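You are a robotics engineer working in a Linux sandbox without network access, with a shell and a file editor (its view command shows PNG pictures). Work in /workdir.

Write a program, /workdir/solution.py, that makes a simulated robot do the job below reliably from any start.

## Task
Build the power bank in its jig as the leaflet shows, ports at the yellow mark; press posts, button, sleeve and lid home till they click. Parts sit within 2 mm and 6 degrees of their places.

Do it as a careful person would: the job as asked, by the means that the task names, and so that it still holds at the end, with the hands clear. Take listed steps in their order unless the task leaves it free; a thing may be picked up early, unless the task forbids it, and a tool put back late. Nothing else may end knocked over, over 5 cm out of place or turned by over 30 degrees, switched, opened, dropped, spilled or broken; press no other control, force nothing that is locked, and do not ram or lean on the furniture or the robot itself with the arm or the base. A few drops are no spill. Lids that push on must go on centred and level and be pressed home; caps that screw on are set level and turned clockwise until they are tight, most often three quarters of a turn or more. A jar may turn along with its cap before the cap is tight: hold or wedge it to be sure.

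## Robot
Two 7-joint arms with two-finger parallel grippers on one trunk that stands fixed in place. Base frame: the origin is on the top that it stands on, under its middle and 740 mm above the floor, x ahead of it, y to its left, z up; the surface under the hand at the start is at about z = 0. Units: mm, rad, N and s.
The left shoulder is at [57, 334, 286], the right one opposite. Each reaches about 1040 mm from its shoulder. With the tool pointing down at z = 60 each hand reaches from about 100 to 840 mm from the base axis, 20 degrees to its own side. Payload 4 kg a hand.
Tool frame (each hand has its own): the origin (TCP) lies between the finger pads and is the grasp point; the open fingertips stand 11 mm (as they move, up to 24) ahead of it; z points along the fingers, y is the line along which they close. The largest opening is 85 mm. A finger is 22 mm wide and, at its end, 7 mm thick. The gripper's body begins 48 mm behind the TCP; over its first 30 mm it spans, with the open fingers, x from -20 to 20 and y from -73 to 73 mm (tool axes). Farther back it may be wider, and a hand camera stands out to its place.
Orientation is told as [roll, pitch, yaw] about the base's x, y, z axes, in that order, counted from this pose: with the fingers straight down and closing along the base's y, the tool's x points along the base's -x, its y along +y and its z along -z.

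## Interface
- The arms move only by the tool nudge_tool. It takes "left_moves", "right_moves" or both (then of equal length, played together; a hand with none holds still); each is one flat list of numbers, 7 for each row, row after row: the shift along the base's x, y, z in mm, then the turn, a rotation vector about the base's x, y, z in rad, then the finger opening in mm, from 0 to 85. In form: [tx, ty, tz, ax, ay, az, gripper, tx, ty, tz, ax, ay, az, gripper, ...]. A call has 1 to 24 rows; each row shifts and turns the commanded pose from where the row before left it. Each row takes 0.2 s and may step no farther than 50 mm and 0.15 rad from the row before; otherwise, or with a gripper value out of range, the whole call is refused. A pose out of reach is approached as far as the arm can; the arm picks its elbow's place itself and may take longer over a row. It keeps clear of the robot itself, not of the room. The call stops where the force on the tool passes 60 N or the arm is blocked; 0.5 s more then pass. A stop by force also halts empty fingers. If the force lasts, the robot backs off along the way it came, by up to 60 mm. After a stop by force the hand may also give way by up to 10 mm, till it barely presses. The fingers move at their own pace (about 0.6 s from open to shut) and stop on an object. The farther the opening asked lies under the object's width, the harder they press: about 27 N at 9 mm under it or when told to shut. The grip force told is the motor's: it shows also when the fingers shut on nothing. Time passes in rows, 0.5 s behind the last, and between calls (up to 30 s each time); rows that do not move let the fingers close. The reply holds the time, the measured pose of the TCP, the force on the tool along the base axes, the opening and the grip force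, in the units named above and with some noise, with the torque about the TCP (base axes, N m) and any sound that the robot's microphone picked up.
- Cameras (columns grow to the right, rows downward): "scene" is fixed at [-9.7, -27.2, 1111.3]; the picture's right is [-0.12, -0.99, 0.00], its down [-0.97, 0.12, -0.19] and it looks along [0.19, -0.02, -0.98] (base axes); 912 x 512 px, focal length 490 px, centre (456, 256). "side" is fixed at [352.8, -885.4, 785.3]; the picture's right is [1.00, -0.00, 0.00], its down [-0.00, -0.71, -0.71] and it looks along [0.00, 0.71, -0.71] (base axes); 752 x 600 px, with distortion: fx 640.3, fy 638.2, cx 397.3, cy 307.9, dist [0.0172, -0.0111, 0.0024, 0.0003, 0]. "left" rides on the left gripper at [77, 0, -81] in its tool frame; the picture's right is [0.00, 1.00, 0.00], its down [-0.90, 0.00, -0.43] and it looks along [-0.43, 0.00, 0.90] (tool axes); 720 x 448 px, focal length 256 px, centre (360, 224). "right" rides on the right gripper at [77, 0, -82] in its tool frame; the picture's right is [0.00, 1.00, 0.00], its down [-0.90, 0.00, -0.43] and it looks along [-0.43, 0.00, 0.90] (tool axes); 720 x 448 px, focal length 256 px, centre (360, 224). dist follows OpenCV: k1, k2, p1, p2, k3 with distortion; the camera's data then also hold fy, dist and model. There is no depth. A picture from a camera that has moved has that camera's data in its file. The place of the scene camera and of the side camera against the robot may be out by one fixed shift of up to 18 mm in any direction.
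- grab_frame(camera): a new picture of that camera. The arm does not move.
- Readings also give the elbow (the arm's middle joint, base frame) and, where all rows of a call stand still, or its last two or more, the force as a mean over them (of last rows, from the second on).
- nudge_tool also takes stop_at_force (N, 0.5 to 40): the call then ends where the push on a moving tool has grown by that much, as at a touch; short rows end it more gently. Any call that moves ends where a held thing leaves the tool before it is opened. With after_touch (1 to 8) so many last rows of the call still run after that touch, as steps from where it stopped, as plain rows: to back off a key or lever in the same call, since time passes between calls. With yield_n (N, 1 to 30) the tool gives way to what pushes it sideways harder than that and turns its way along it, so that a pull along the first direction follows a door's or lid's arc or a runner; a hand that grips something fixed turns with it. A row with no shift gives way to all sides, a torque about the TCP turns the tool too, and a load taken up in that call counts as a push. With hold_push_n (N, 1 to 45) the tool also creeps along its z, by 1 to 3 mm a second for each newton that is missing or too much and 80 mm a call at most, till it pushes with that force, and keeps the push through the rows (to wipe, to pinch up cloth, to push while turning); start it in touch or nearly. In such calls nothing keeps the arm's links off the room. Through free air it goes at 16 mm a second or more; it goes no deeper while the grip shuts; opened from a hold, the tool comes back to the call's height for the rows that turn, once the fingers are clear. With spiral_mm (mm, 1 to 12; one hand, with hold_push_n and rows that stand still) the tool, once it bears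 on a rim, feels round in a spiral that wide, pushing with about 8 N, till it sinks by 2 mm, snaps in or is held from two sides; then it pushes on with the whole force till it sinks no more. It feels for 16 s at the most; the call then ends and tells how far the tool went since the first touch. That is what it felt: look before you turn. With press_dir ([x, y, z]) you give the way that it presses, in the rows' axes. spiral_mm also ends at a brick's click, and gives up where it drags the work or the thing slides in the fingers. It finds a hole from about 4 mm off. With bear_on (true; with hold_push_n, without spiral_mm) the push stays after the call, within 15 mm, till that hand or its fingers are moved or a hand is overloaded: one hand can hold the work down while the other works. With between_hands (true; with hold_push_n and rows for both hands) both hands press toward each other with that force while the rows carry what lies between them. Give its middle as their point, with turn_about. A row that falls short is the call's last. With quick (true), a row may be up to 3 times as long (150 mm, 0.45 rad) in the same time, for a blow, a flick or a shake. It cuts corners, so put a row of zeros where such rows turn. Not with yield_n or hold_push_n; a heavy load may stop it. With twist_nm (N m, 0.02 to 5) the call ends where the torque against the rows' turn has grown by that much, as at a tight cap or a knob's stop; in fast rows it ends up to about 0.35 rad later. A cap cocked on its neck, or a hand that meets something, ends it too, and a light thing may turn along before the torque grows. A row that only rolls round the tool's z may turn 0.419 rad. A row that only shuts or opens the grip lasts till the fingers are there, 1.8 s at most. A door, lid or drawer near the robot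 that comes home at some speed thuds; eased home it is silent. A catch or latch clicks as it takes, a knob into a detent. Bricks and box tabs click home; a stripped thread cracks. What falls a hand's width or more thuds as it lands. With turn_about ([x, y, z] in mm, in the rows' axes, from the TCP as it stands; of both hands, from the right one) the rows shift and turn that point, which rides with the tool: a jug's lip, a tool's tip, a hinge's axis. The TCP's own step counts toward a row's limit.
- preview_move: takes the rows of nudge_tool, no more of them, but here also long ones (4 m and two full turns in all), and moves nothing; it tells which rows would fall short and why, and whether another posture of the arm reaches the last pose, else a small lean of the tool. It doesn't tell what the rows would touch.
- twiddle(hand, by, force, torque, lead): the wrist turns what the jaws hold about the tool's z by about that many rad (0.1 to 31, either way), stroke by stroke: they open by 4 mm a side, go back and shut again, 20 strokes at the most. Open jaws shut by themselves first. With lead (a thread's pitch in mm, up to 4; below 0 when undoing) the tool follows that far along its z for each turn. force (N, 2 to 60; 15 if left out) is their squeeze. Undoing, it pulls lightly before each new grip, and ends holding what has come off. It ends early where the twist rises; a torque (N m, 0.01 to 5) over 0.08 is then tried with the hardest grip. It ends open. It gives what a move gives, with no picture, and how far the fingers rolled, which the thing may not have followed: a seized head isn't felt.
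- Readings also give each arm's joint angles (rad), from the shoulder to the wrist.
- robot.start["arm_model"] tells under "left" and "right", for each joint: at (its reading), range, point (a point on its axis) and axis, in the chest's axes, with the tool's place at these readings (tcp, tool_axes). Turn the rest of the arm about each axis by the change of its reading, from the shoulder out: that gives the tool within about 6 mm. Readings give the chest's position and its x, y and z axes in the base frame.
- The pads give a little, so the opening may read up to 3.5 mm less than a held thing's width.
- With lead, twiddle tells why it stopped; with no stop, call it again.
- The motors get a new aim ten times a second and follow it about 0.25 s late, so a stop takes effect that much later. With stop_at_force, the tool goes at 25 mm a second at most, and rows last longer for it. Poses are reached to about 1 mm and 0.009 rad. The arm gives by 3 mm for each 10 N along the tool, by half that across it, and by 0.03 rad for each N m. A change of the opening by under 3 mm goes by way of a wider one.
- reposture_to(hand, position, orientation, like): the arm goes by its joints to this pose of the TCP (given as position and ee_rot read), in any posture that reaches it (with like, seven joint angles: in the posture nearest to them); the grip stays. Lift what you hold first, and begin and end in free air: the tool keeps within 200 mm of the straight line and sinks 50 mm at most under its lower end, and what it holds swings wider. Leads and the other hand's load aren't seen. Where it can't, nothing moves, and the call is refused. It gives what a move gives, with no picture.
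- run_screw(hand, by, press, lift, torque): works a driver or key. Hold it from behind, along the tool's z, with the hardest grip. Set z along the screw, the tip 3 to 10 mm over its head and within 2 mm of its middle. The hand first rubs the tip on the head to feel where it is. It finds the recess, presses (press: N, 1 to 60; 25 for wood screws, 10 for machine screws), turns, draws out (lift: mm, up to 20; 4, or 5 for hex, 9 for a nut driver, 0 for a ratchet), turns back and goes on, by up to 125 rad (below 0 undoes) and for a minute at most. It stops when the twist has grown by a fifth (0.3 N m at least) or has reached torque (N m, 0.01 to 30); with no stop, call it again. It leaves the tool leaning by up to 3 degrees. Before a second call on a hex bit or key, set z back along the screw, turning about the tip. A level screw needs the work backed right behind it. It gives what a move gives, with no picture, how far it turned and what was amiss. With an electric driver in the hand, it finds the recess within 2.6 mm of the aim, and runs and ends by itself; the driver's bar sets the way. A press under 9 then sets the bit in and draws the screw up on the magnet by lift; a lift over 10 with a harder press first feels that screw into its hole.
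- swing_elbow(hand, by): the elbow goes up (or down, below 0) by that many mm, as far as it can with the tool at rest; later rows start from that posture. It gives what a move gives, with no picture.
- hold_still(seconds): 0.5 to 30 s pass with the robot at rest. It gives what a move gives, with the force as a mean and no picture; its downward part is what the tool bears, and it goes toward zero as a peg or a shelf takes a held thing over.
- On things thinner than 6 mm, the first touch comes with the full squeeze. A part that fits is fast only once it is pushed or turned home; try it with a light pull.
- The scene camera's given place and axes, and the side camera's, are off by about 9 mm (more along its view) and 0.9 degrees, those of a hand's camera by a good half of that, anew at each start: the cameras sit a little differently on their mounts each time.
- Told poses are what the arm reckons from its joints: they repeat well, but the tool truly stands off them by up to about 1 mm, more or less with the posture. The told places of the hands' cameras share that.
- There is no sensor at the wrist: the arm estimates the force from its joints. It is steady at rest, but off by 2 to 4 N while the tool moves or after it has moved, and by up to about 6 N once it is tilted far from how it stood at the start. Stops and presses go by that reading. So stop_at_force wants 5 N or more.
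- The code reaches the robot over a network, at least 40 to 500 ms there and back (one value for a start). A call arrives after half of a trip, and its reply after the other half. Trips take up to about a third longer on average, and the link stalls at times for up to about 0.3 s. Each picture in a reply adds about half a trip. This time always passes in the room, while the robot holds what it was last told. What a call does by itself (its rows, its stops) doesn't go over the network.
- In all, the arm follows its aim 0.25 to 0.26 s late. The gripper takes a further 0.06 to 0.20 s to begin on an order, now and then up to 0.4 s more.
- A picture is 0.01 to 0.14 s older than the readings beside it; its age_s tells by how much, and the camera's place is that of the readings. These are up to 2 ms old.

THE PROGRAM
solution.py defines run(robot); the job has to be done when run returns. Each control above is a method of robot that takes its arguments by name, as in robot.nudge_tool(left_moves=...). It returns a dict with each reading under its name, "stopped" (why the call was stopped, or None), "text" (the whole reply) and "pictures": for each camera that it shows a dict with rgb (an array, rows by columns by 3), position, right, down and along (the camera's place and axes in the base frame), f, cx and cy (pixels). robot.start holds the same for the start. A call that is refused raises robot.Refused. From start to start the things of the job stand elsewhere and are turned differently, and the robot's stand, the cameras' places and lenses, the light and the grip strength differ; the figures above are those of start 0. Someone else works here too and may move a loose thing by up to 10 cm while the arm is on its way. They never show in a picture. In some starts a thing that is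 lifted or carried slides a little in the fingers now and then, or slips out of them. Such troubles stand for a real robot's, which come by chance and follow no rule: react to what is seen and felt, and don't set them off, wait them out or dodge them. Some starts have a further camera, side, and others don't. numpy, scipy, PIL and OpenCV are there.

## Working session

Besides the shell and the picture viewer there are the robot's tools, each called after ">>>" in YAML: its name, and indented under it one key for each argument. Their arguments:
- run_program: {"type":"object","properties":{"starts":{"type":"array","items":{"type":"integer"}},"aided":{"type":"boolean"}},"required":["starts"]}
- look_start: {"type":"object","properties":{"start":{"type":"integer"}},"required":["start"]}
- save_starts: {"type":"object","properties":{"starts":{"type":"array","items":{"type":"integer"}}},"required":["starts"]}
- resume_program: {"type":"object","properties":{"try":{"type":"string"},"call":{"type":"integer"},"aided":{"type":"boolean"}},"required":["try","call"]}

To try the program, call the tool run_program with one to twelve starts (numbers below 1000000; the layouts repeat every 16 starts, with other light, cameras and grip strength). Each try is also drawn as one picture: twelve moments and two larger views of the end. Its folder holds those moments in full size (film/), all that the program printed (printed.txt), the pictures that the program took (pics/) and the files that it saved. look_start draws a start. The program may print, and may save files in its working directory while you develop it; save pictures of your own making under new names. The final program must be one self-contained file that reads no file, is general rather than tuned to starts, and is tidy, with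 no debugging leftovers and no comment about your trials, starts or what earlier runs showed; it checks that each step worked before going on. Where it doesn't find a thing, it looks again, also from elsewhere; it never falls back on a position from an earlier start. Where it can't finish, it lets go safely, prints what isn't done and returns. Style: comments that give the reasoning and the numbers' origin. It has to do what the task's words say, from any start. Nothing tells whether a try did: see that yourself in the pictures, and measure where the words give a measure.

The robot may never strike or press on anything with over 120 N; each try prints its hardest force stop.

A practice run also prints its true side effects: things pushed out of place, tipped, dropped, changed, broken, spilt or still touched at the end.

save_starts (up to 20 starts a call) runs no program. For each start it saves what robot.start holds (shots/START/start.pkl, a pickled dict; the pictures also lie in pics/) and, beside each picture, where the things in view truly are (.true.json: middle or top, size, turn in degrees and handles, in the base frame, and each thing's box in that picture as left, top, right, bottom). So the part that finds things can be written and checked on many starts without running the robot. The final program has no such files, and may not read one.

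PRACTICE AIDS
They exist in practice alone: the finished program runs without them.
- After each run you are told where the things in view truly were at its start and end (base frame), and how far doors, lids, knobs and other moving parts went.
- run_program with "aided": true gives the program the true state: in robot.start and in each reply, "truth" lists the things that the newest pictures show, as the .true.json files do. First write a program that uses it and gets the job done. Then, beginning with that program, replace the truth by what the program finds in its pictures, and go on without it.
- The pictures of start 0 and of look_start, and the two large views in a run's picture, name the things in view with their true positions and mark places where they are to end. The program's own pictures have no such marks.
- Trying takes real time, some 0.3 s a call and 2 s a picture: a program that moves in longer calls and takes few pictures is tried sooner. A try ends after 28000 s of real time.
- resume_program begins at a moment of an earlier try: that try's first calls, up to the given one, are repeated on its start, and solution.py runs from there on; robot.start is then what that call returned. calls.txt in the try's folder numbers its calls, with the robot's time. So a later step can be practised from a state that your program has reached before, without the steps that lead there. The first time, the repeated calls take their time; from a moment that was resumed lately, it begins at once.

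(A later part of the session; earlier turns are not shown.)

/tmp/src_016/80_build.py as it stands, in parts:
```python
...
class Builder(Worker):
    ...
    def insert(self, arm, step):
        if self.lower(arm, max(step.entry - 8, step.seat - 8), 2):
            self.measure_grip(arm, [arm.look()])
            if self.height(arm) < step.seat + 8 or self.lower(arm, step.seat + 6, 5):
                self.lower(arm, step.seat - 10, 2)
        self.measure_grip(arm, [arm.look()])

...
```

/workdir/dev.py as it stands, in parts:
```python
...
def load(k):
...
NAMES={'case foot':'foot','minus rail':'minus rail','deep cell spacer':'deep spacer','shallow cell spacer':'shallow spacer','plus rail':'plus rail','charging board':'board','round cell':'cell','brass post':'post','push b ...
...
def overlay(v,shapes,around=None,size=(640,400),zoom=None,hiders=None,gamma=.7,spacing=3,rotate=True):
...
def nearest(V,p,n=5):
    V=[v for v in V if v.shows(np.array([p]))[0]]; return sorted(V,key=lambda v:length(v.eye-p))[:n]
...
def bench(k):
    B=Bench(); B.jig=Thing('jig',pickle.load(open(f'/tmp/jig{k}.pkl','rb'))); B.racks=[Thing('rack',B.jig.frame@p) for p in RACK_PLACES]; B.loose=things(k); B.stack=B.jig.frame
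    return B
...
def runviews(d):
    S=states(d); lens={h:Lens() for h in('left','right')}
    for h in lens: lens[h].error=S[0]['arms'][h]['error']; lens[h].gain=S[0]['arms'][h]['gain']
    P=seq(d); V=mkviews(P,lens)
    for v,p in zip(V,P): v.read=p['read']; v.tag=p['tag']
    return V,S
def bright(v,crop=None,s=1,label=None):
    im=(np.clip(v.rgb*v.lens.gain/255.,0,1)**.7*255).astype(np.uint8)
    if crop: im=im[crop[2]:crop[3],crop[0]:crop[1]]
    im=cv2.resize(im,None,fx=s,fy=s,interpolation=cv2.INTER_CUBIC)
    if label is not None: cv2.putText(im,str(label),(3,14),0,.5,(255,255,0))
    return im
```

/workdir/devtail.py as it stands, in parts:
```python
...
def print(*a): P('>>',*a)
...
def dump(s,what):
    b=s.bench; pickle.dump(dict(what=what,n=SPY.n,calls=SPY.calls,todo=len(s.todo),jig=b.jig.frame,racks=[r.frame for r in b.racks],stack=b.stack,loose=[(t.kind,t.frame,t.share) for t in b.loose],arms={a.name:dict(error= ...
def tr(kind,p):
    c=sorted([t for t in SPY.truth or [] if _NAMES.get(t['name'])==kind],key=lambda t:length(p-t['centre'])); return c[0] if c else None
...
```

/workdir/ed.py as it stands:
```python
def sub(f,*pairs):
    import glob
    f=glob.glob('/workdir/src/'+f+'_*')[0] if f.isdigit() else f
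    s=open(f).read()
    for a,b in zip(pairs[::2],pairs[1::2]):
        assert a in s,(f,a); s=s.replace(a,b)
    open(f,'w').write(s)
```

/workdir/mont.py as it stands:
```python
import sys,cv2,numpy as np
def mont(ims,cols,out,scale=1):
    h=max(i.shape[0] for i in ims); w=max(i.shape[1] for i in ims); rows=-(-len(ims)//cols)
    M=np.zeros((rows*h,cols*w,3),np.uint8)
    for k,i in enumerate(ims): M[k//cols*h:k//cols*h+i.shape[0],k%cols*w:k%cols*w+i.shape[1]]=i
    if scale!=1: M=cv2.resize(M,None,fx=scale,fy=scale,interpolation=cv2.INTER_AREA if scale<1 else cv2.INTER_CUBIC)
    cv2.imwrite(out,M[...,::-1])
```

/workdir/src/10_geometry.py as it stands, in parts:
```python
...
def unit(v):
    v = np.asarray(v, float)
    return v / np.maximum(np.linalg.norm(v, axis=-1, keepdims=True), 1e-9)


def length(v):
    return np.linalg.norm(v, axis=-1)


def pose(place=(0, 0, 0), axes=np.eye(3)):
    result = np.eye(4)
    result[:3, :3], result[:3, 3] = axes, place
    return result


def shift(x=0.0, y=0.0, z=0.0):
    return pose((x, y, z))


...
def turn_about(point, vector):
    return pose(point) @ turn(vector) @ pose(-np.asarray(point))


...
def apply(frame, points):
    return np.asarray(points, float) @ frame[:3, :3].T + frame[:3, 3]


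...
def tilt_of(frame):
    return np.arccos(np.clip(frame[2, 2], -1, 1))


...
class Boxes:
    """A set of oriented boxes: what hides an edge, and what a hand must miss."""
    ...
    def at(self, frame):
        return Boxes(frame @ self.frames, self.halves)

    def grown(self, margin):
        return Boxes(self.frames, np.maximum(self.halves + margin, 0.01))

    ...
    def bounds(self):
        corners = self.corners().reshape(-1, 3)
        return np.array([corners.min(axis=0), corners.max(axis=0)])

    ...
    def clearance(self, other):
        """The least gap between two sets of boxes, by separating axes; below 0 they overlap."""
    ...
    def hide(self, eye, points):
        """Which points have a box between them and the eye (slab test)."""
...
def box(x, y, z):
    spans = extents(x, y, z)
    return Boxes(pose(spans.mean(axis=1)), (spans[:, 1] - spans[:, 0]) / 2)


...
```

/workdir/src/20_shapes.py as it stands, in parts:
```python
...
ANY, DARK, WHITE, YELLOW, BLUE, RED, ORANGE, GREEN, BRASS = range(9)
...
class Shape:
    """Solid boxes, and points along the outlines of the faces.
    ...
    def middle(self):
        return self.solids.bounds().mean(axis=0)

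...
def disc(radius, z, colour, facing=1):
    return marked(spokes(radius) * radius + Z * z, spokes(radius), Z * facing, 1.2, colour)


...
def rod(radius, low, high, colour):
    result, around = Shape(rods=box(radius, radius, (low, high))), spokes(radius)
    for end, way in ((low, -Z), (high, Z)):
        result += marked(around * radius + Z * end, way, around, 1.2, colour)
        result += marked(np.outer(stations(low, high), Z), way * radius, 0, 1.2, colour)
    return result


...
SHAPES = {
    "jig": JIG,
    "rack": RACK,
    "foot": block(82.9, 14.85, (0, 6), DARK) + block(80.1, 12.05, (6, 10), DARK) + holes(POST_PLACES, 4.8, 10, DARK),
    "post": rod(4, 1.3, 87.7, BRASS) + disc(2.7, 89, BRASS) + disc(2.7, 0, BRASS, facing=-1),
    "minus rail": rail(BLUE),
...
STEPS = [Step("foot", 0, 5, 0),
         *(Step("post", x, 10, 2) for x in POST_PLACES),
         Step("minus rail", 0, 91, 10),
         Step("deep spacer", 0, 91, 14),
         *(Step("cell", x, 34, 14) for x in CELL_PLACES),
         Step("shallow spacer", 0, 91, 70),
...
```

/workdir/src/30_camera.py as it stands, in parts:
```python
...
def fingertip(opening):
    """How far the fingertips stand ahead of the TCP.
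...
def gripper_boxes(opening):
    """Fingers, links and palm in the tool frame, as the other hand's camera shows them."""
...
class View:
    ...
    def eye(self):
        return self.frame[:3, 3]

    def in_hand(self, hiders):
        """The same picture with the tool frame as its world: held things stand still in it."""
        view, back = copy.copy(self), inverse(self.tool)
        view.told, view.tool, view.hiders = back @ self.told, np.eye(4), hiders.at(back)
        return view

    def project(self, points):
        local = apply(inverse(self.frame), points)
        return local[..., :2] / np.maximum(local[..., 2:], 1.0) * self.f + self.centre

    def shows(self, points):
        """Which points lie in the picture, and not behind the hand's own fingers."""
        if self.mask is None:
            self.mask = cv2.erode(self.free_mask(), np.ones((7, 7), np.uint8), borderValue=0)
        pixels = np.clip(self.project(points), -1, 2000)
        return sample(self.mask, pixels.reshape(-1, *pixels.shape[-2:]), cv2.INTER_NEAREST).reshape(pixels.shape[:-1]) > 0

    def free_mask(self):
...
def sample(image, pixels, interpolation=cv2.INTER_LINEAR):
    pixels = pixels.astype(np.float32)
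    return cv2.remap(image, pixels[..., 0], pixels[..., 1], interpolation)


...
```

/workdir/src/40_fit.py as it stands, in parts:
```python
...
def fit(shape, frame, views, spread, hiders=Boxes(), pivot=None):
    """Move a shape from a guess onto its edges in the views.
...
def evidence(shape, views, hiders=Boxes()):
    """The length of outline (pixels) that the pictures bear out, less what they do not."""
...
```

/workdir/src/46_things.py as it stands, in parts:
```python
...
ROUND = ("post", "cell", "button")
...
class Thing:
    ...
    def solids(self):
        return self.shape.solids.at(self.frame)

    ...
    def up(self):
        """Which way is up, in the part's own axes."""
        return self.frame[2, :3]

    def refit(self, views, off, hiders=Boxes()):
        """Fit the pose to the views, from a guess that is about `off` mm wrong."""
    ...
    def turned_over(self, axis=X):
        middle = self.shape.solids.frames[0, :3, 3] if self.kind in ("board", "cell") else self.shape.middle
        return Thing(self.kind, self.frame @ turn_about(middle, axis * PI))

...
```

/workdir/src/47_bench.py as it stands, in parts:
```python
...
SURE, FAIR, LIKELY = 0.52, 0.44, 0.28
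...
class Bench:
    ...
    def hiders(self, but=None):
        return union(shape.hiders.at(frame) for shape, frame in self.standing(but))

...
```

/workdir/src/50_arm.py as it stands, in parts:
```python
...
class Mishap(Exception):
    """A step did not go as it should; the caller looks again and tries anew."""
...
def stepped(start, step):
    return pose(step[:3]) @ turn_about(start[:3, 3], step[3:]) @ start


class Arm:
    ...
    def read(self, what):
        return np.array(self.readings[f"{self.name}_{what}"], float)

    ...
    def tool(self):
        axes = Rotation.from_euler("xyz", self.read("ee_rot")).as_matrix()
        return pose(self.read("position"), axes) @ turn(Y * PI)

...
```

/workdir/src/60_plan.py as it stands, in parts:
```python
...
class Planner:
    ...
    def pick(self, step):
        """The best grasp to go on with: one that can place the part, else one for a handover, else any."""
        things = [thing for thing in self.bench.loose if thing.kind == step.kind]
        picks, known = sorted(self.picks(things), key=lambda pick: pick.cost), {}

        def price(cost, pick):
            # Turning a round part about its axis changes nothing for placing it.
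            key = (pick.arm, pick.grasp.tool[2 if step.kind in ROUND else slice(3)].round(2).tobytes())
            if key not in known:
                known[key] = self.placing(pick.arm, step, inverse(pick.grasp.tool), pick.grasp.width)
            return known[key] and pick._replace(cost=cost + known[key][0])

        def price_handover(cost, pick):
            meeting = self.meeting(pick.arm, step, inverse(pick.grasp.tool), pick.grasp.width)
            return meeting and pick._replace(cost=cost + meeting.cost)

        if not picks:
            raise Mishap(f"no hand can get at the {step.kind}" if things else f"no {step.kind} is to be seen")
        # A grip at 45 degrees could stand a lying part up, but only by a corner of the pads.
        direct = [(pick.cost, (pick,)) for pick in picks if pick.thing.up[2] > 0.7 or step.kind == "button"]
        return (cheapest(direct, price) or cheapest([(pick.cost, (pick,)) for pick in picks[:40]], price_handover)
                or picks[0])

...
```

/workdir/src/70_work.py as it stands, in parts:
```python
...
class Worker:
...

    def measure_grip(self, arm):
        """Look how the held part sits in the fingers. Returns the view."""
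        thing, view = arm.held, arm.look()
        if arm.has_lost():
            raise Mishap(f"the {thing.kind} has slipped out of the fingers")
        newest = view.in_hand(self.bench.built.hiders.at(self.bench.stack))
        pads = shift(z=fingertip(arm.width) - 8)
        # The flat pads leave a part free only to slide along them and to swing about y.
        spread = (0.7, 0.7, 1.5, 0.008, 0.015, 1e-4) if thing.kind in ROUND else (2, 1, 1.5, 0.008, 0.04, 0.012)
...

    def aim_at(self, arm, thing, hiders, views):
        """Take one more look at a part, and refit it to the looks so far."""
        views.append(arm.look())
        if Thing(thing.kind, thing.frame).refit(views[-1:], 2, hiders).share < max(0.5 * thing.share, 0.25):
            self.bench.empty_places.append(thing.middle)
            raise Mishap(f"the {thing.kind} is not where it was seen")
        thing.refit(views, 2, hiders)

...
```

View /tmp/a.png

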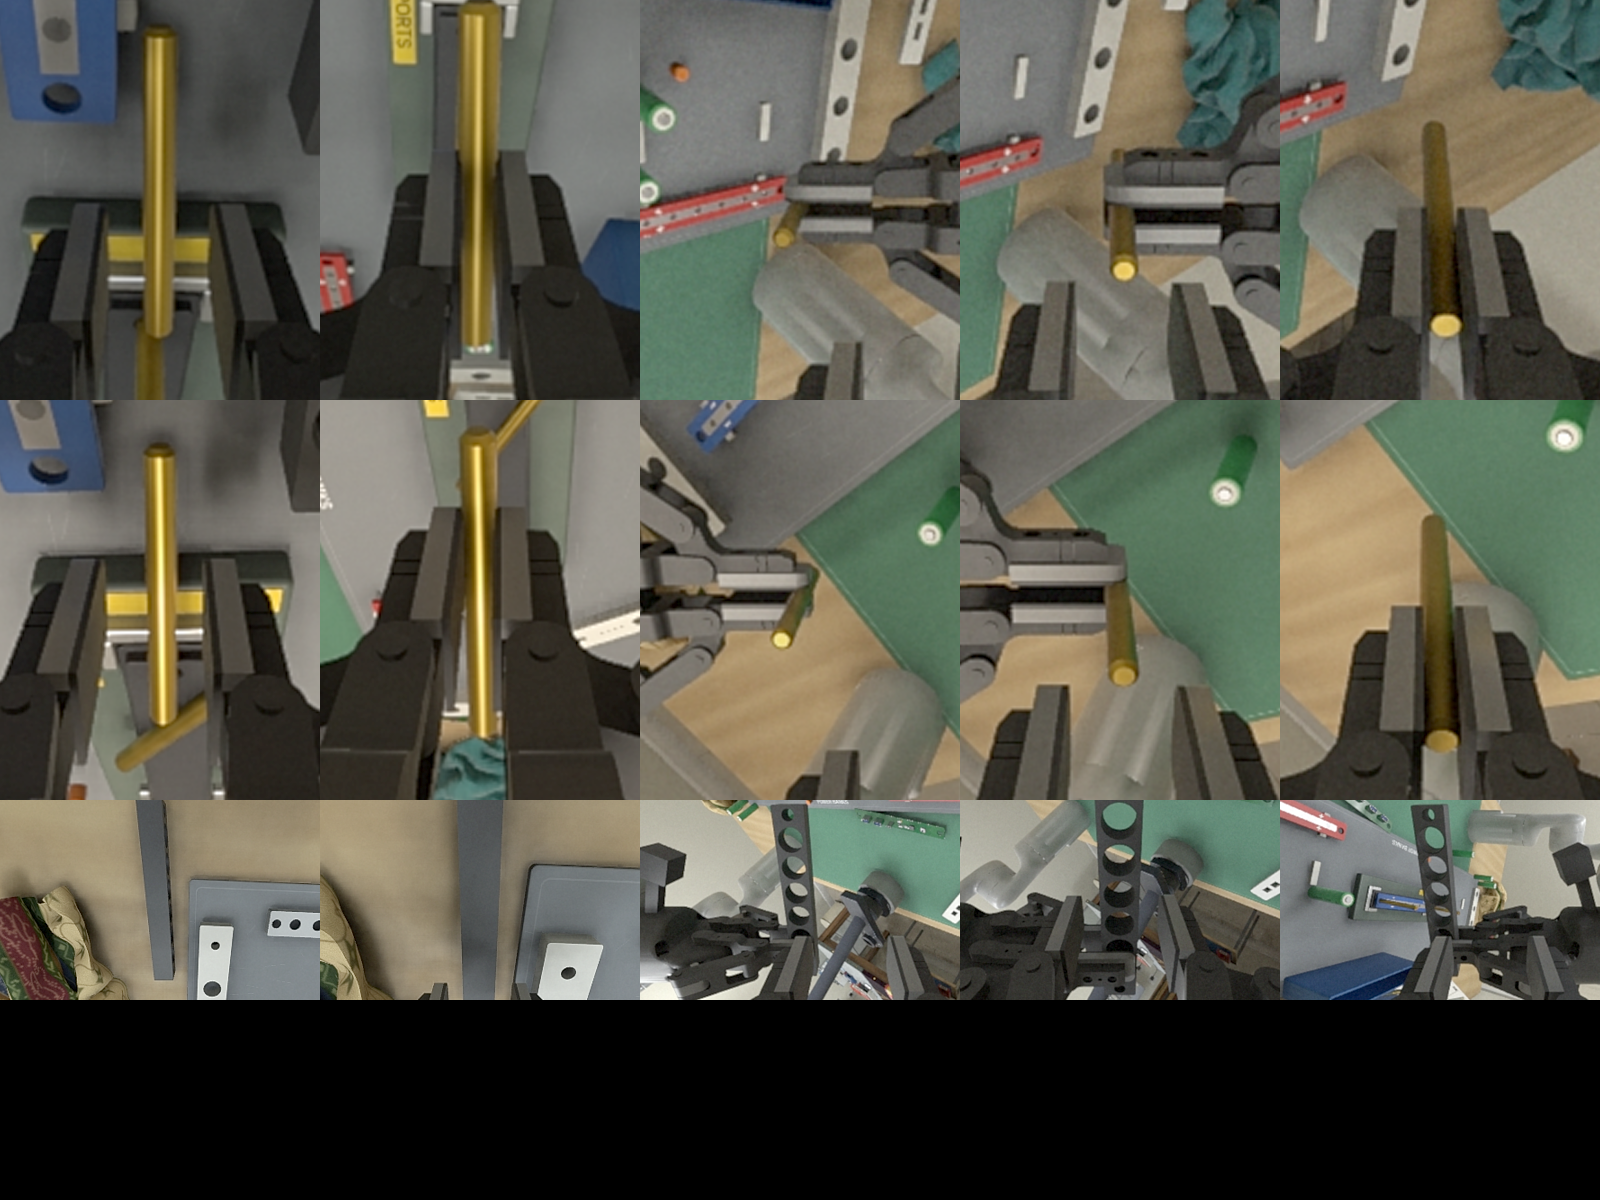

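```bash
cd /workdir; cat > /tmp/b.py <<'E'
import sys; sys.path.insert(0,'/workdir')
from dev import *
ims=[]
for d,I in (('017_start39',((114,0),(118,89),(41,89))),('017_start35',((147,0),(151,89),(42,89)))):
  V,S=runviews(d)
  for i,z in I:
    v=V[i]; g=[s for s in S if s['what']=='grip' and s['n']==i+1][0]['arms'][v.h]['grip']
    ims.append(overlay(v,[],around=apply(v.tool@g,[(0,0,abs(z-6))]),size=(250,330),zoom=7,gamma=.55))
V,S=runviews('017_start34')
i2=[overlay(V[i],[],around=apply(V[i].tool,[(45,0,38)]),size=(375,330),zoom=3.5,gamma=.45) for i in (65,68)]
V,S=runviews('017_start40')
i2+=[overlay(V[i],[],around=[[t for t in V[i].truth if t['name']=='push button'][0]['centre']],size=(375,330),zoom=9,gamma=.7) for i in (162,167)]
cv2.imwrite('/tmp/a.png',np.vstack([np.hstack(ims),np.hstack(i2)])[...,::-1])
E
python /tmp/b.py
```

```text
(no output)
```

View /tmp/a.png

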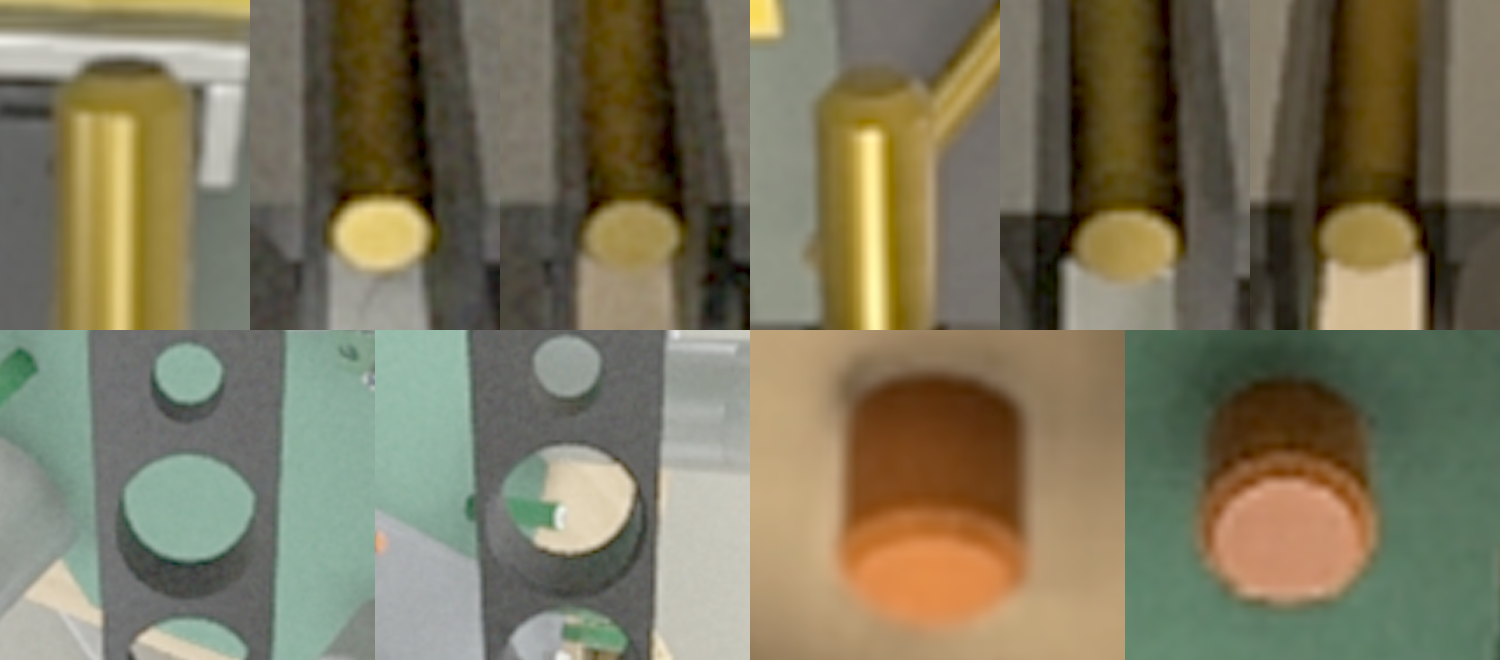

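```bash
cd /workdir; cat > mkholds.py <<'E'
from dev import *
import re
for d in sys.argv[1:]:
    V,S=runviews(d); G={s['n']-1:s for s in S if s['what']=='grip'}; holds=[]; new=True; aims=[]; A=[]
    for line in open('/workdir/runs/%s/log.txt'%d):
        if line.startswith(' pick') or line.startswith(' handover'): A=[]
        if line.startswith(' pick'): new=True
        if m:=re.match(r'  aim #(\d+)',line):
            A.append(int(m[1]))
            if len(A)==2: aims.append(A)
        if m:=re.match(r'  (?:grip|GRIP) #(\d+) \[(.*?)\]',line):
            i=int(m[1]); v=V[i]; s=G[i]; a=s['arms'][v.h]; st=np.array(m[2].replace('|',' ').split(),float)/(1,1,1,1e3,1e3,1e3)
            if new or holds[-1]['h']!=v.h: holds.append(dict(run=d,h=v.h,kind=a['held'],grip=stepped(a['grip'],-st),looks=[],aim=[V[j] for j in aims[-1]])); new=False
            t=sorted([t for t in v.truth or [] if NAMES[t['name']]==a['held']],key=lambda t:length(apply(v.tool@a['grip'],SHAPES[a['held']].middle)-t['centre']))
            holds[-1]['looks'].append(dict(i=i,view=v,stack=s['stack'],todo=s['todo'],truth=t[0] if t else None,old=a['grip']))
    pickle.dump(holds,open('/tmp/holds_%s.pkl'%d,'wb')); print(d,len(holds),sum(len(h['looks']) for h in holds))
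E
python mkholds.py 017_start{11,33,34,35,37,38,39,40}; cat > /tmp/b.py <<'E'
import sys; sys.path.insert(0,'/workdir')
from dev import *
ims=[]
for d,I in (('34',(129,156,157)),('37',(113,)),('38',(145,)),('39',(45,119)),('11',(134,135)),('33',(139,))):
  H=pickle.load(open(f'/tmp/holds_017_start{d}.pkl','rb'))
  for h in H:
    for l in h['looks']:
      if l['i'] in I: ims.append(overlay(l['view'].in_hand(Boxes()),[SHAPES[h['kind']].at(h['grip'])],around=[(12,0,25)],size=(300,420),zoom=1.7 if h['kind'] in ROUND else 1.1))
mont(ims,5,'/tmp/a.png')
E
python /tmp/b.py
```

```text
017_start11 18 115
017_start33 12 75
017_start34 18 120
017_start35 5 27
017_start37 18 119
017_start38 16 116
017_start39 5 31
017_start40 19 119
```

View /tmp/a.png

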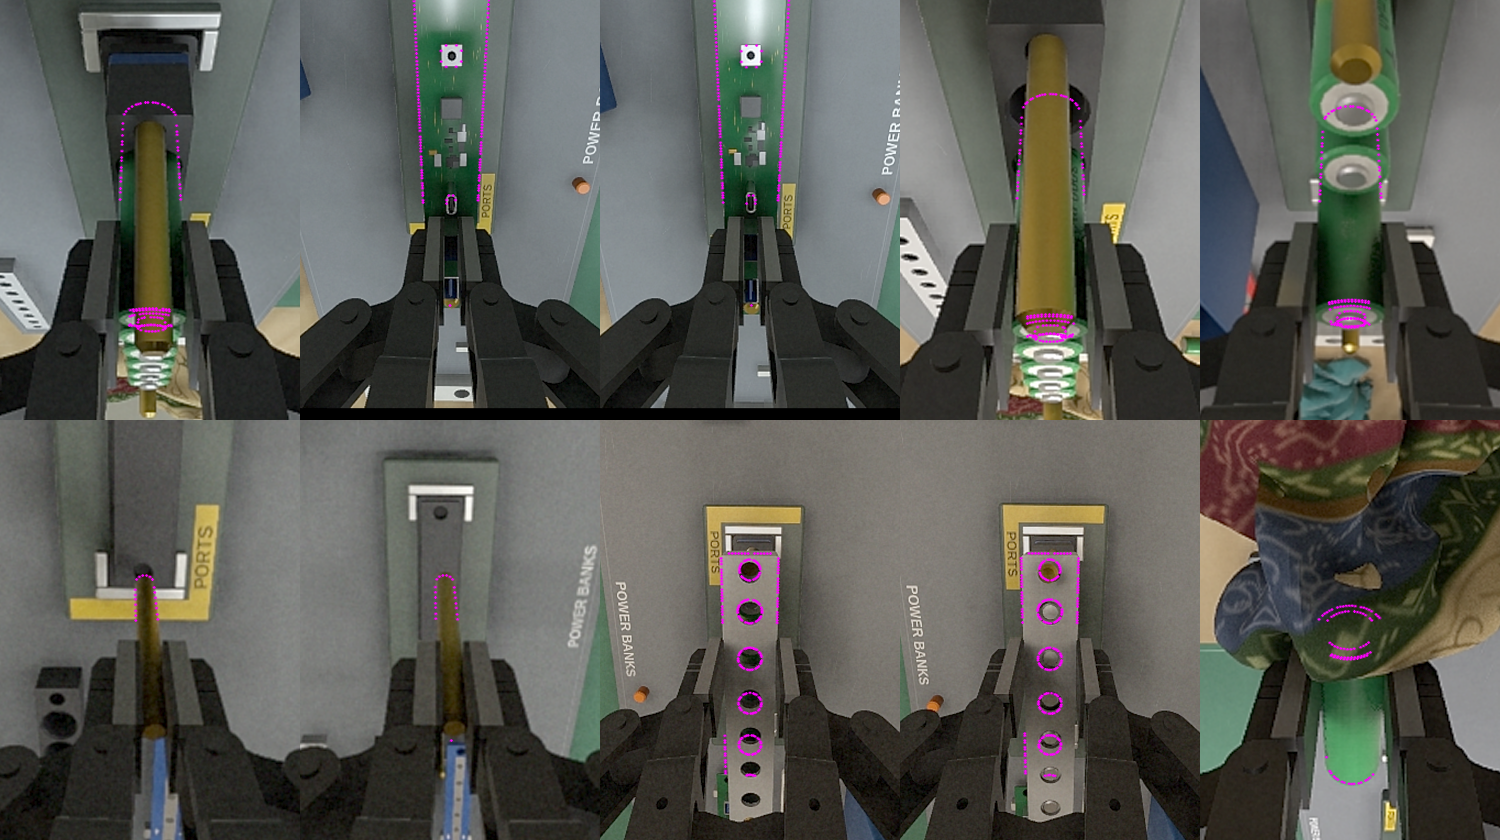

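```bash
cd /workdir; cat > /tmp/e.py <<'E'
import sys; sys.path.insert(0,'/workdir')
from ed import sub
sub('30','''        view.told, view.tool, view.hiders = back @ self.told, np.eye(4), hiders.at(back)
''','''        view.told, view.tool = back @ self.told, np.eye(4)
        # Between the pads a thing shows in front of the fingers, so they are not masked but only hide.
        view.hiders = hiders.at(back) + gripper_boxes(self.opening + 1.5)
        view.mask = np.pad(np.ones_like(self.rgb[4:-4, 4:-4, 0]), 4)
''')
s=open('/workdir/src/70_work.py').read()
a=s.index('    def measure_grip'); b=s.index('    def aim_at')
s=s[:a]+'''    def measure_grip(self, arm, free=True):
        """Look how the held part sits in the fingers. Returns the view.

        Only where it hangs `free` does enough of it show to search for a longer slide.
        """
        thing, view = arm.held, arm.look()
        if arm.has_lost():
            raise Mishap(f"the {thing.kind} has slipped out of the fingers")
        newest = view.in_hand(self.bench.built.solids.at(self.bench.stack).grown(-0.3))
        pads = shift(z=fingertip(arm.width) - 8)
        # The flat pads leave a part free only to slide along them and to swing about y.
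        spread = (0.7, 0.7, 1.5, 0.008, 0.015, 1e-4) if thing.kind in ROUND else (2, 1, 1.5, 0.008, 0.04, 0.012)

        def fitted(guess, views):
            return fit(thing.shape, guess, views, spread, pivot=pads)

        grip, share = fitted(arm.expected_grip, [newest])
        if free and share < max(0.6, thing.share - 0.12):
            # Its weight draws it down, and swings it only if it is held off its middle.
            down = -unit(arm.tool[2, :3] * (1, 0, 1))
            lever = np.cross(apply(arm.grip, thing.shape.middle) - pads[:3, 3], down)[1]
            angles = np.sign(lever) * np.arange(0, 0.9 if abs(lever) > 6 else 0.1, 0.09)
            other, other_share = max((fitted(pose(down * slide) @ turn_about(pads[:3, 3], Y * angle) @ arm.grip, [newest])
                                      for slide, angle in itertools.product(range(0, 31, 3), angles)),
                                     key=lambda found: found[1])
            if other_share > max(share + 0.15, FAIR):
                grip, share = other, other_share
        if share < LIKELY:
            raise Mishap(f"the {thing.kind} does not sit in the fingers as it should")
        corners = thing.shape.solids.corners()
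        if length(apply(grip, corners) - apply(arm.grip, corners)).max() > 2:
            arm.expected_grip, arm.grip_views = grip, []
        # As long as it has not moved, the pictures before help with their other backgrounds.
        arm.grip_views = arm.grip_views[-2:] + [newest]
        arm.grip, thing.share = fitted(arm.expected_grip, arm.grip_views)
        thing.frame = arm.tool @ arm.grip
        return view

'''+s[b:]
open('/workdir/src/70_work.py','w').write(s)
E
python /tmp/e.py; cat > t11.py <<'E'
from dev import *
import collections
SL=float(os.environ.get('SL',0)); KIND=os.environ.get('KIND','')
class A:
    def has_lost(s): return False
    def look(s): return s.v
R=collections.defaultdict(list); rng=np.random.default_rng(1)
for f in sys.argv[1:]:
  for h in pickle.load(open(f,'rb')):
    if KIND not in h['kind']: continue
    w=Worker.__new__(Worker); w.bench=Bench(); a=A(); a.held=Thing(h['kind'],np.eye(4)); a.held.share=.75; a.grip_views=[]; g=h['grip']; out=[]; bad=False; L=h['looks']; s=0
    if SL:
        L=L[:4][rng.integers(min(4,len(L))):][:2]; s=rng.uniform(2,min(SL,4+np.ptp(SHAPES[h['kind']].solids.bounds()[:,2]))); g=pose(unit(L[0]['view'].tool[2,:3]*(1,0,1))*s)@g
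    a.grip=a.expected_grip=g
    for l in L:
        a.v=v=l['view']; a.tool=v.tool; a.width=v.opening; n=len(STEPS)-l['todo']; st=STEPS[n]; w.bench.stack=l['stack']; w.bench.built=sum((SHAPES[s.kind].at(shift(s.x,0,s.seat)) for s in STEPS[:n]),Shape())
        z=(l['truth']['foot_top_z'][0] if l['truth'] else (v.tool@l['old'])[2,3])-22; free=z>st.entry+3
        if not free and h['kind'] in ROUND: continue
        try: w.measure_grip(a,free)
        except Mishap: out.append('#%d FAIL%s'%(l['i'],'' if free else '(in)')); bad=True; continue
        if l['truth']:
            e=v.tool[:3,:3].T@(a.held.middle-l['truth']['centre']); dt=np.degrees(tilt_of(a.held.frame))-l['truth']['tilt']
            if abs(dt)>30: dt=180-np.degrees(tilt_of(a.held.frame))-l['truth']['tilt']
            if length(e)>3 or abs(dt)>2.6: bad=True; out.append('#%d%s %s t%.0f q%.2f'%(l['i'],'' if free else '(in)',e.round(0),dt,a.held.share))
            else: R[h['kind']].append([*e,a.held.share])
    if bad: print(h['run'][4:],h['kind'],'s%d'%s,*out[:3])
for k,r in R.items(): r=np.array(r); print('%-14s'%k,len(r),'mean',r.mean(0),'sd',r.std(0),'minq %.2f'%r[:,3].min())
E
export OMP_NUM_THREADS=1; time (python t11.py /tmp/holds_017* >/tmp/o1 & SL=26 python t11.py /tmp/holds_017* > /tmp/o2; wait); cat /tmp/o1; echo; cat /tmp/o2
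```

```text
start11 cell s0 #105 [-3. -1.  2.] t1 q0.69
start33 cell s0 #139 [-5. -0.  0.] t4 q0.32 #140 [-6.  0.  1.] t1 q0.30 #141 [-4. -1.  1.] t-2 q0.31
start34 post s0 #45 [-3.  0.  2.] t0 q0.57 #46 [-2. -1.  2.] t0 q0.53 #49 [-3. -1.  3.] t0 q0.56
start34 cell s0 #87 [-3. -0.  3.] t1 q0.69 #88 [-3. -0.  2.] t1 q0.62 #89 [-2. -1.  3.] t1 q0.63
start34 cell s0 #96 [-4. -0.  3.] t1 q0.73 #97 [-2. -1.  3.] t2 q0.69 #98 [-3. -1.  3.] t-1 q0.69
start34 cell s0 #108 [-3. -0.  2.] t1 q0.68
start34 board s0 #155 [-1.  0. 30.] t4 q0.98 #156 FAIL(in) #157 FAIL(in)
start37 cell s0 #98 [-2. -1.  2.] t1 q0.67 #102 [-2.  0.  2.] t-1 q0.72
start37 cell s0 #124 [-2.  0.  3.] t-1 q0.76
start38 post s0 #90 [-2.  1.  2.] t0 q0.56
start38 cell s0 #134 [-2.  0.  2.] t1 q0.68 #135 [-2.  1.  3.] t1 q0.66 #136 [-2.  0.  3.] t1 q0.67
start38 cell s0 #171 [ 8. -1. 15.] t116 q0.29 #172 [10. -1. 17.] t117 q0.31 #173 FAIL
start38 cell s0 #199 [-2. -0.  2.] t0 q0.75 #200 [-2.  0.  3.] t1 q0.72 #201 [-2. -0.  3.] t1 q0.72
start38 cell s0 #211 [-3.  0.  2.] t1 q0.71 #212 [-2.  0.  2.] t1 q0.70 #213 [-2.  0.  2.] t1 q0.70
start38 cell s0 #223 [-2. -0.  2.] t1 q0.74 #224 [-2.  0.  3.] t1 q0.68 #225 [-3.  1.  2.] t1 q0.68
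start38 cell s0 #235 [-3.  0.  2.] t1 q0.74 #236 [-3.  1.  2.] t1 q0.70 #237 [-2.  0.  3.] t1 q0.70
foot           61 mean [ 0.06  0.07 -0.49  0.68] sd [0.79 0.54 0.56 0.07] minq 0.50
post           92 mean [-0.69 -0.09  0.65  0.55] sd [0.71 0.51 0.66 0.04] minq 0.44
minus rail     43 mean [-0.21 -0.36 -0.08  0.81] sd [0.75 0.83 0.61 0.01] minq 0.78
deep spacer    45 mean [-0.35 -0.12  0.26  0.64] sd [0.6  0.62 0.55 0.05] minq 0.56
cell           168 mean [-0.95 -0.18  0.96  0.69] sd [0.84 0.68 0.93 0.05] minq 0.56
shallow spacer 28 mean [ 0.08 -0.32 -0.57  0.61] sd [0.87 0.92 0.47 0.07] minq 0.44
plus rail      30 mean [-0.6  -0.64 -0.02  0.78] sd [0.6  0.81 0.54 0.04] minq 0.69
board          25 mean [-0.56 -0.15  0.59  0.61] sd [0.37 0.57 0.42 0.05] minq 0.51
button         21 mean [-0.64 -0.53  1.21  0.45] sd [0.59 0.57 0.47 0.06] minq 0.38
sleeve         24 mean [ 0.19 -0.02  0.37  0.68] sd [0.85 0.97 0.63 0.03] minq 0.63

start11 cell s20 #75 [-3.  1.  2.] t1 q0.75
start11 button s13 #157 [ 1. -1. -1.] t4 q0.46 #158 [ 0. -0. -1.] t5 q0.43
start33 cell s22 #142 FAIL
start34 post s5 #48 [-2. -1.  3.] t1 q0.56
start34 cell s22 #88 [-2. -1.  2.] t1 q0.70 #89 [-2. -1.  3.] t1 q0.66
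start34 cell s22 #96 [-4. -0.  3.] t2 q0.74 #97 [-3. -1.  3.] t2 q0.69
start34 cell s13 #108 [-3. -0.  2.] t2 q0.71
start37 cell s9 #80 [-2. -1.  2.] t0 q0.73 #81 [-2.  1.  2.] t1 q0.71
start37 cell s11 #101 [-2. -0.  2.] t1 q0.72
start37 button s11 #161 [-1.  1.  2.] t-6 q0.54 #162 [-1.  0.  2.] t-7 q0.52
start38 post s25 #91 [-2.  1.  2.] t1 q0.47 #92 [-2.  1.  3.] t1 q0.50
start38 cell s11 #135 [-3.  0.  3.] t1 q0.68
start38 cell s10 #190 [-2. -0.  3.] t-0 q0.67
start38 cell s4 #212 [-2.  0.  2.] t1 q0.70
start38 cell s8 #223 [-2. -0.  2.] t1 q0.73 #224 [-2.  0.  3.] t1 q0.68
start38 cell s9 #235 [-3.  0.  2.] t1 q0.74 #236 [-3.  1.  3.] t1 q0.71
start40 cell s20 #72 [-3. -0.  2.] t2 q0.72
start40 cell s22 #118 FAIL #119 FAIL
start40 button s6 #165 [ 1. -1.  0.] t5 q0.68
start40 button s13 #170 [-1. -1.  1.] t6 q0.56 #171 [-1. -1.  1.] t-7 q0.53
foot           16 mean [-0.16  0.1  -0.49  0.66] sd [0.98 0.47 0.56 0.08] minq 0.49
post           31 mean [-0.84  0.01  0.87  0.58] sd [0.81 0.52 0.68 0.04] minq 0.48
minus rail     11 mean [-0.25 -0.35  0.02  0.81] sd [0.9  0.97 0.69 0.01] minq 0.80
deep spacer    10 mean [-0.15 -0.1   0.18  0.67] sd [0.89 0.55 0.62 0.08] minq 0.61
cell           55 mean [-0.92 -0.09  0.96  0.7 ] sd [0.92 0.66 1.1  0.05] minq 0.59
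shallow spacer 6 mean [-0.31 -0.16 -0.28  0.63] sd [0.72 0.69 0.51 0.06] minq 0.54
plus rail      8 mean [-0.71 -0.52 -0.08  0.79] sd [0.53 0.86 0.55 0.04] minq 0.72
board          6 mean [-0.67 -0.14  0.71  0.63] sd [0.38 0.54 0.34 0.06] minq 0.53
sleeve         8 mean [0.18 0.04 0.45 0.69] sd [0.89 1.23 0.59 0.03] minq 0.64
button         2 mean [-0.82 -0.96  1.26  0.49] sd [0.02 0.09 0.15 0.  ] minq 0.49
real	1m23.869s
user	2m12.937s
sys	0m1.164s
```

```bash
cd /workdir; cat > /tmp/e.py <<'E'
import sys; sys.path.insert(0,'/workdir')
from ed import sub
sub('70','(0.7, 0.7, 1.5, 0.008, 0.015, 1e-4)','(0.25, 0.7, 1.5, 0.008, 0.008, 1e-4)',
'''0.9 if abs(lever) > 6 else 0.1, 0.09)
            other, other_share = max((fitted(pose(down * slide) @ turn_about(pads[:3, 3], Y * angle) @ arm.grip, [newest])
                                      for slide, angle in itertools.product(range(0, 31, 3), angles)),
                                     key=lambda found: found[1])
''','''0.9 if abs(lever) > 6 else 0.01, 0.09)
            guesses = [pose(down * slide) @ turn_about(pads[:3, 3], Y * angle) @ arm.grip
                       for slide, angle in itertools.product(range(0, 31, 3), angles)]
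            jaws = box(11, 45, (-30, 8)).at(pads)
            other, other_share = max((fitted(guess, [newest]) for guess in guesses
                                      if thing.shape.solids.at(guess).clearance(jaws) < 0),
                                     key=lambda found: found[1], default=(grip, share))
''')
E
python /tmp/e.py; export OMP_NUM_THREADS=1; time (python t11.py /tmp/holds_017* >/tmp/o1 & SL=26 python t11.py /tmp/holds_017* > /tmp/o2; wait); cat /tmp/o1; echo; grep start /tmp/o2
cat > /tmp/b.py <<'E'
import sys; sys.path.insert(0,'/workdir')
from dev import *
import collections
R=collections.defaultdict(list)
for f in glob.glob('/tmp/holds_017*'):
  for h in pickle.load(open(f,'rb')):
    e=np.array([l['view'].tool[:3,:3].T@(apply(l['view'].tool@h['grip'],SHAPES[h['kind']].middle)-l['truth']['centre']) for l in h['looks'][:5] if l['truth']])
    if len(e) and length(e).max()<3.5: R[h['kind']].append(e.mean(0))
for k,r in R.items(): print(k,len(r),np.mean(r,0),np.std(r,0))
E
python /tmp/b.py
```

```text
start33 cell s0 #139 [-4. -0. -0.] t4 q0.32 #140 [-6.  0.  1.] t2 q0.30 #141 [-4. -1.  1.] t-2 q0.30
start34 post s0 #49 [-2. -1.  2.] t0 q0.53
start38 cell s0 #171 [ 8. -1. 14.] t115 q0.28 #172 FAIL #173 FAIL
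foot           61 mean [ 0.06  0.07 -0.49  0.68] sd [0.79 0.54 0.56 0.07] minq 0.50
post           95 mean [-0.46 -0.08  0.31  0.55] sd [0.76 0.52 0.69 0.04] minq 0.45
minus rail     43 mean [-0.21 -0.36 -0.08  0.81] sd [0.75 0.83 0.61 0.01] minq 0.78
deep spacer    45 mean [-0.35 -0.12  0.26  0.64] sd [0.6  0.62 0.55 0.05] minq 0.56
cell           218 mean [-0.3  -0.17  0.23  0.66] sd [0.74 0.66 0.62 0.04] minq 0.55
shallow spacer 28 mean [ 0.08 -0.32 -0.57  0.61] sd [0.87 0.92 0.47 0.07] minq 0.44
plus rail      30 mean [-0.6  -0.64 -0.02  0.78] sd [0.6  0.81 0.54 0.04] minq 0.69
board          29 mean [-0.61 -0.2   0.57  0.6 ] sd [0.37 0.55 0.4  0.06] minq 0.49
button         21 mean [-0.54 -0.53  1.07  0.45] sd [0.74 0.58 0.77 0.06] minq 0.37
sleeve         24 mean [ 0.19 -0.02  0.37  0.68] sd [0.85 0.97 0.63 0.03] minq 0.63

start33 cell s22 #142 FAIL
start39 post s20 #115 [-2.  0.  4.] t1 q0.42
start40 cell s22 #118 FAIL #119 FAIL
foot 9 [-0.04 -0.06 -0.46] [0.84 0.38 0.39]
post 19 [-0.42 -0.    0.24] [0.73 0.33 0.6 ]
minus rail 6 [-0.42 -0.14 -0.3 ] [0.56 0.68 0.65]
deep spacer 5 [-0.46 -0.23  0.24] [0.4  0.4  0.49]
cell 42 [-0.14 -0.18 -0.05] [0.65 0.46 0.53]
plus rail 4 [-0.32 -0.44 -0.06] [0.36 0.72 0.66]
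board 4 [-0.71 -0.13  0.37] [0.31 0.64 0.35]
sleeve 4 [ 0.22 -0.22  0.22] [0.83 0.63 0.39]
shallow spacer 3 [-0.32 -0.43 -0.16] [0.72 0.71 0.33]
button 3 [-0.3   0.03  0.68] [0.84 0.42 0.09]
real	0m58.228s
user	1m29.275s
sys	0m1.094s
```

```bash
cd /workdir; cat > /tmp/e.py <<'E'
import sys; sys.path.insert(0,'/workdir')
from ed import sub
sub('10','from scipy import fft, ndimage','from scipy import ndimage','from scipy.spatial.transform','from scipy.spatial import cKDTree\nfrom scipy.spatial.transform')
sub('20','''    def outline(self, eye):''','''    def unlike(self, other):
        """The same solids with only those outlines that the other shape does not have."""
        point, out, normal = np.split(self.marks[:, :9], 3, axis=1)
        scale = np.repeat((1, 2, 2), 3)
        distance, twin = cKDTree(other.marks[:, :9] * scale).query(self.marks[:, :9] * scale)
        across = np.abs(((other.marks[twin, :3] - point) * out).sum(axis=1))
        return Shape(self.marks[(length(normal) > 0.5) & ((distance > 1.3) | (across > 0.5))], self.blocks, self.rods)

    def outline(self, eye):''',
'rod(5, 0, 9.5, ORANGE) + disc(4.7, 9.8, ORANGE) + disc(5, 0, ORANGE, facing=-1)','rod(5, 0, 9.5, ORANGE) + disc(5.2, 9.2, ORANGE) + disc(4.3, 10, ORANGE) + disc(5, 0, ORANGE, facing=-1)')
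E
python /tmp/e.py; cat > t12.py <<'E'
from dev import *
import collections
R=collections.defaultdict(list)
def margin(t,views):
    o=t.turned_over(); a,b=t.shape.at(t.frame),t.shape.at(o.frame)
    return int(evidence(a.unlike(b),views)),int(evidence(b.unlike(a),views))
for f in sorted(glob.glob('/tmp/holds_017*')):
  H=pickle.load(open(f,'rb'))
  for h in H:
    l=h['looks'][0]; L=[l for l in h['looks'] if l['truth'] and abs(l['truth']['tilt']-90)>12]
    ok=not L or (L[0]['truth']['tilt']<90)==((L[0]['view'].tool@h['grip'])[2,2]>0)
    av=h['aim']; tr=sorted([t for t in av[-1].truth if NAMES[t['name']]==h['kind']],key=lambda t:length(av[-1].tool[:3,3]-t['centre']))
    if not tr: continue
    t=Thing(h['kind'],av[-1].tool@h['grip']); t.frame=pose(tr[0]['centre']-t.middle)@t.frame; t.refit(av,2).refit(av,1)
    m=margin(t,av); m2=margin(Thing(h['kind'],l['old']),[l['view'].in_hand(Boxes())])
    if not ok: m=m[::-1]; m2=m2[::-1]
    R[h['kind'],'up' if t.up[2]>.9 else 'air' if t.middle[2]>100 else 'lying'].append('%d:%d'%m+('(%d:%d)'%m2 if abs(t.up[2])<.9 else '')+('' if ok else '!'))
for k,r in sorted(R.items()): print(k,*r[:16])
E
python t12.py
```

```text
Traceback (most recent call last):
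  File "/workdir/t12.py", line 15, in <module>
    m=margin(t,av); m2=margin(Thing(h['kind'],l['old']),[l['view'].in_hand(Boxes())])
  File "/workdir/t12.py", line 6, in margin
    return int(evidence(a.unlike(b),views)),int(evidence(b.unlike(a),views))
               ~~~~~~~~^^^^^^^^^^^^^^^^^^^
  File "/workdir/src/40_fit.py", line 137, in evidence
    if len(edges := Edges(view, shape, hiders, 1.5)):
                    ~~~~~^^^^^^^^^^^^^^^^^^^^^^^^^^
  File "/workdir/src/40_fit.py", line 29, in __init__
    inside = view.shows(point)
  File "/workdir/src/30_camera.py", line 87, in shows
    return sample(self.mask, pixels.reshape(-1, *pixels.shape[-2:]), cv2.INTER_NEAREST).reshape(pixels.shape[:-1]) > 0
                             ~~~~~~~~~~~~~~^^^^^^^^^^^^^^^^^^^^^^^^
ValueError: cannot reshape array of size 0 into shape (0,2)
```

```bash
cd /workdir; cat > /tmp/e.py <<'E'
import sys; sys.path.insert(0,'/workdir')
from ed import sub
sub('30','''        pixels = np.clip(self.project(points), -1, 2000)
        return sample(self.mask, pixels.reshape(-1, *pixels.shape[-2:]), cv2.INTER_NEAREST).reshape(pixels.shape[:-1]) > 0
''','''        pixels = np.clip(self.project(points) + 0.5, 0, np.subtract(self.mask.shape[::-1], 1)).astype(int)
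        return self.mask[pixels[..., 1], pixels[..., 0]] > 0
''')
E
python /tmp/e.py; grep -n "def unlike" -A7 src/20_shapes.py; python t12.py
```

```text
49:    def unlike(self, other):
50-        """The same solids with only those outlines that the other shape does not have."""
51-        point, out, normal = np.split(self.marks[:, :9], 3, axis=1)
52-        scale = np.repeat((1, 2, 2), 3)
53-        distance, twin = cKDTree(other.marks[:, :9] * scale).query(self.marks[:, :9] * scale)
54-        across = np.abs(((other.marks[twin, :3] - point) * out).sum(axis=1))
55-        return Shape(self.marks[(length(normal) > 0.5) & ((distance > 1.3) | (across > 0.5))], self.blocks, self.rods)
56-
('board', 'up') 149:0 139:0 121:0 152:0
('button', 'lying') 24:0!
('button', 'up') 58:0 32:0 56:0 61:0
('cell', 'air') 57:0(64:0) 51:0(52:0) 62:0(54:0)
('cell', 'lying') -56:-2(-18:0)! -2:-56(0:-52) -1:-36(0:-48) -2:-32(0:-51)
('cell', 'up') 115:0 109:0 113:0 103:0 114:0 76:0 115:0 90:0 104:0 96:0 118:0 114:0 50:0 94:0 96:0 96:0
('deep spacer', 'air') 290:0(356:0)
('deep spacer', 'lying') 0:107(0:0)!
('deep spacer', 'up') 1136:0 1318:0 1260:0 1225:0 1269:0
('foot', 'up') 552:-418 1136:71 1574:351 1474:-194 1055:104 1740:172 1173:262 943:-181 1314:-19
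('minus rail', 'up') 229:0 211:0 196:0 218:0 198:0 185:0
('plus rail', 'up') 31:0 211:0 130:0 127:0
('post', 'air') 0:0(0:0)!
('post', 'lying') 0:0(0:0)! 0:0(0:0)!
('post', 'up') 0:0 0:0 0:0 0:0 0:0 0:0 0:0 0:0 0:0! 0:0 0:0 0:0 0:0 0:0 0:0 0:0
('shallow spacer', 'up') 334:-581 644:-917 394:-986 686:-903
('sleeve', 'up') 0:0 0:0 0:0 0:0
```

```bash
cd /workdir; cat > /tmp/b.py <<'E'
import sys; sys.path.insert(0,'/workdir')
from dev import *
ims=[]
V,S=runviews('017_start33')
for i in (137,138,139,142): ims.append(bright(V[i],(150,570,20,440),.9,'33/%d'%i))
V,S=runviews('017_start38')
for i in (154,): ims.append(bright(V[i],(150,570,20,440),.9,'38/%d'%i))
ims.append(overlay(nearest(V[155:160],(293,424,9),1)[0],[],around=[(293,424,9)],size=(378,378),zoom=3))
V,T,J=load(9)
for v in nearest(V,(306,432,10),2): ims.append(overlay(v,[],around=[(306,432,10)],size=(378,378),zoom=3))
mont(ims,4,'/tmp/a.png')
E
python /tmp/b.py; ls runs/017_start33/film
```

```text
00_0s.png
01_26s.png
02_74s.png
03_103s.png
04_168s.png
05_208s.png
06_288s.png
07_357s.png
08_444s.png
09_553s.png
10_761s.png
11_858s.png
```

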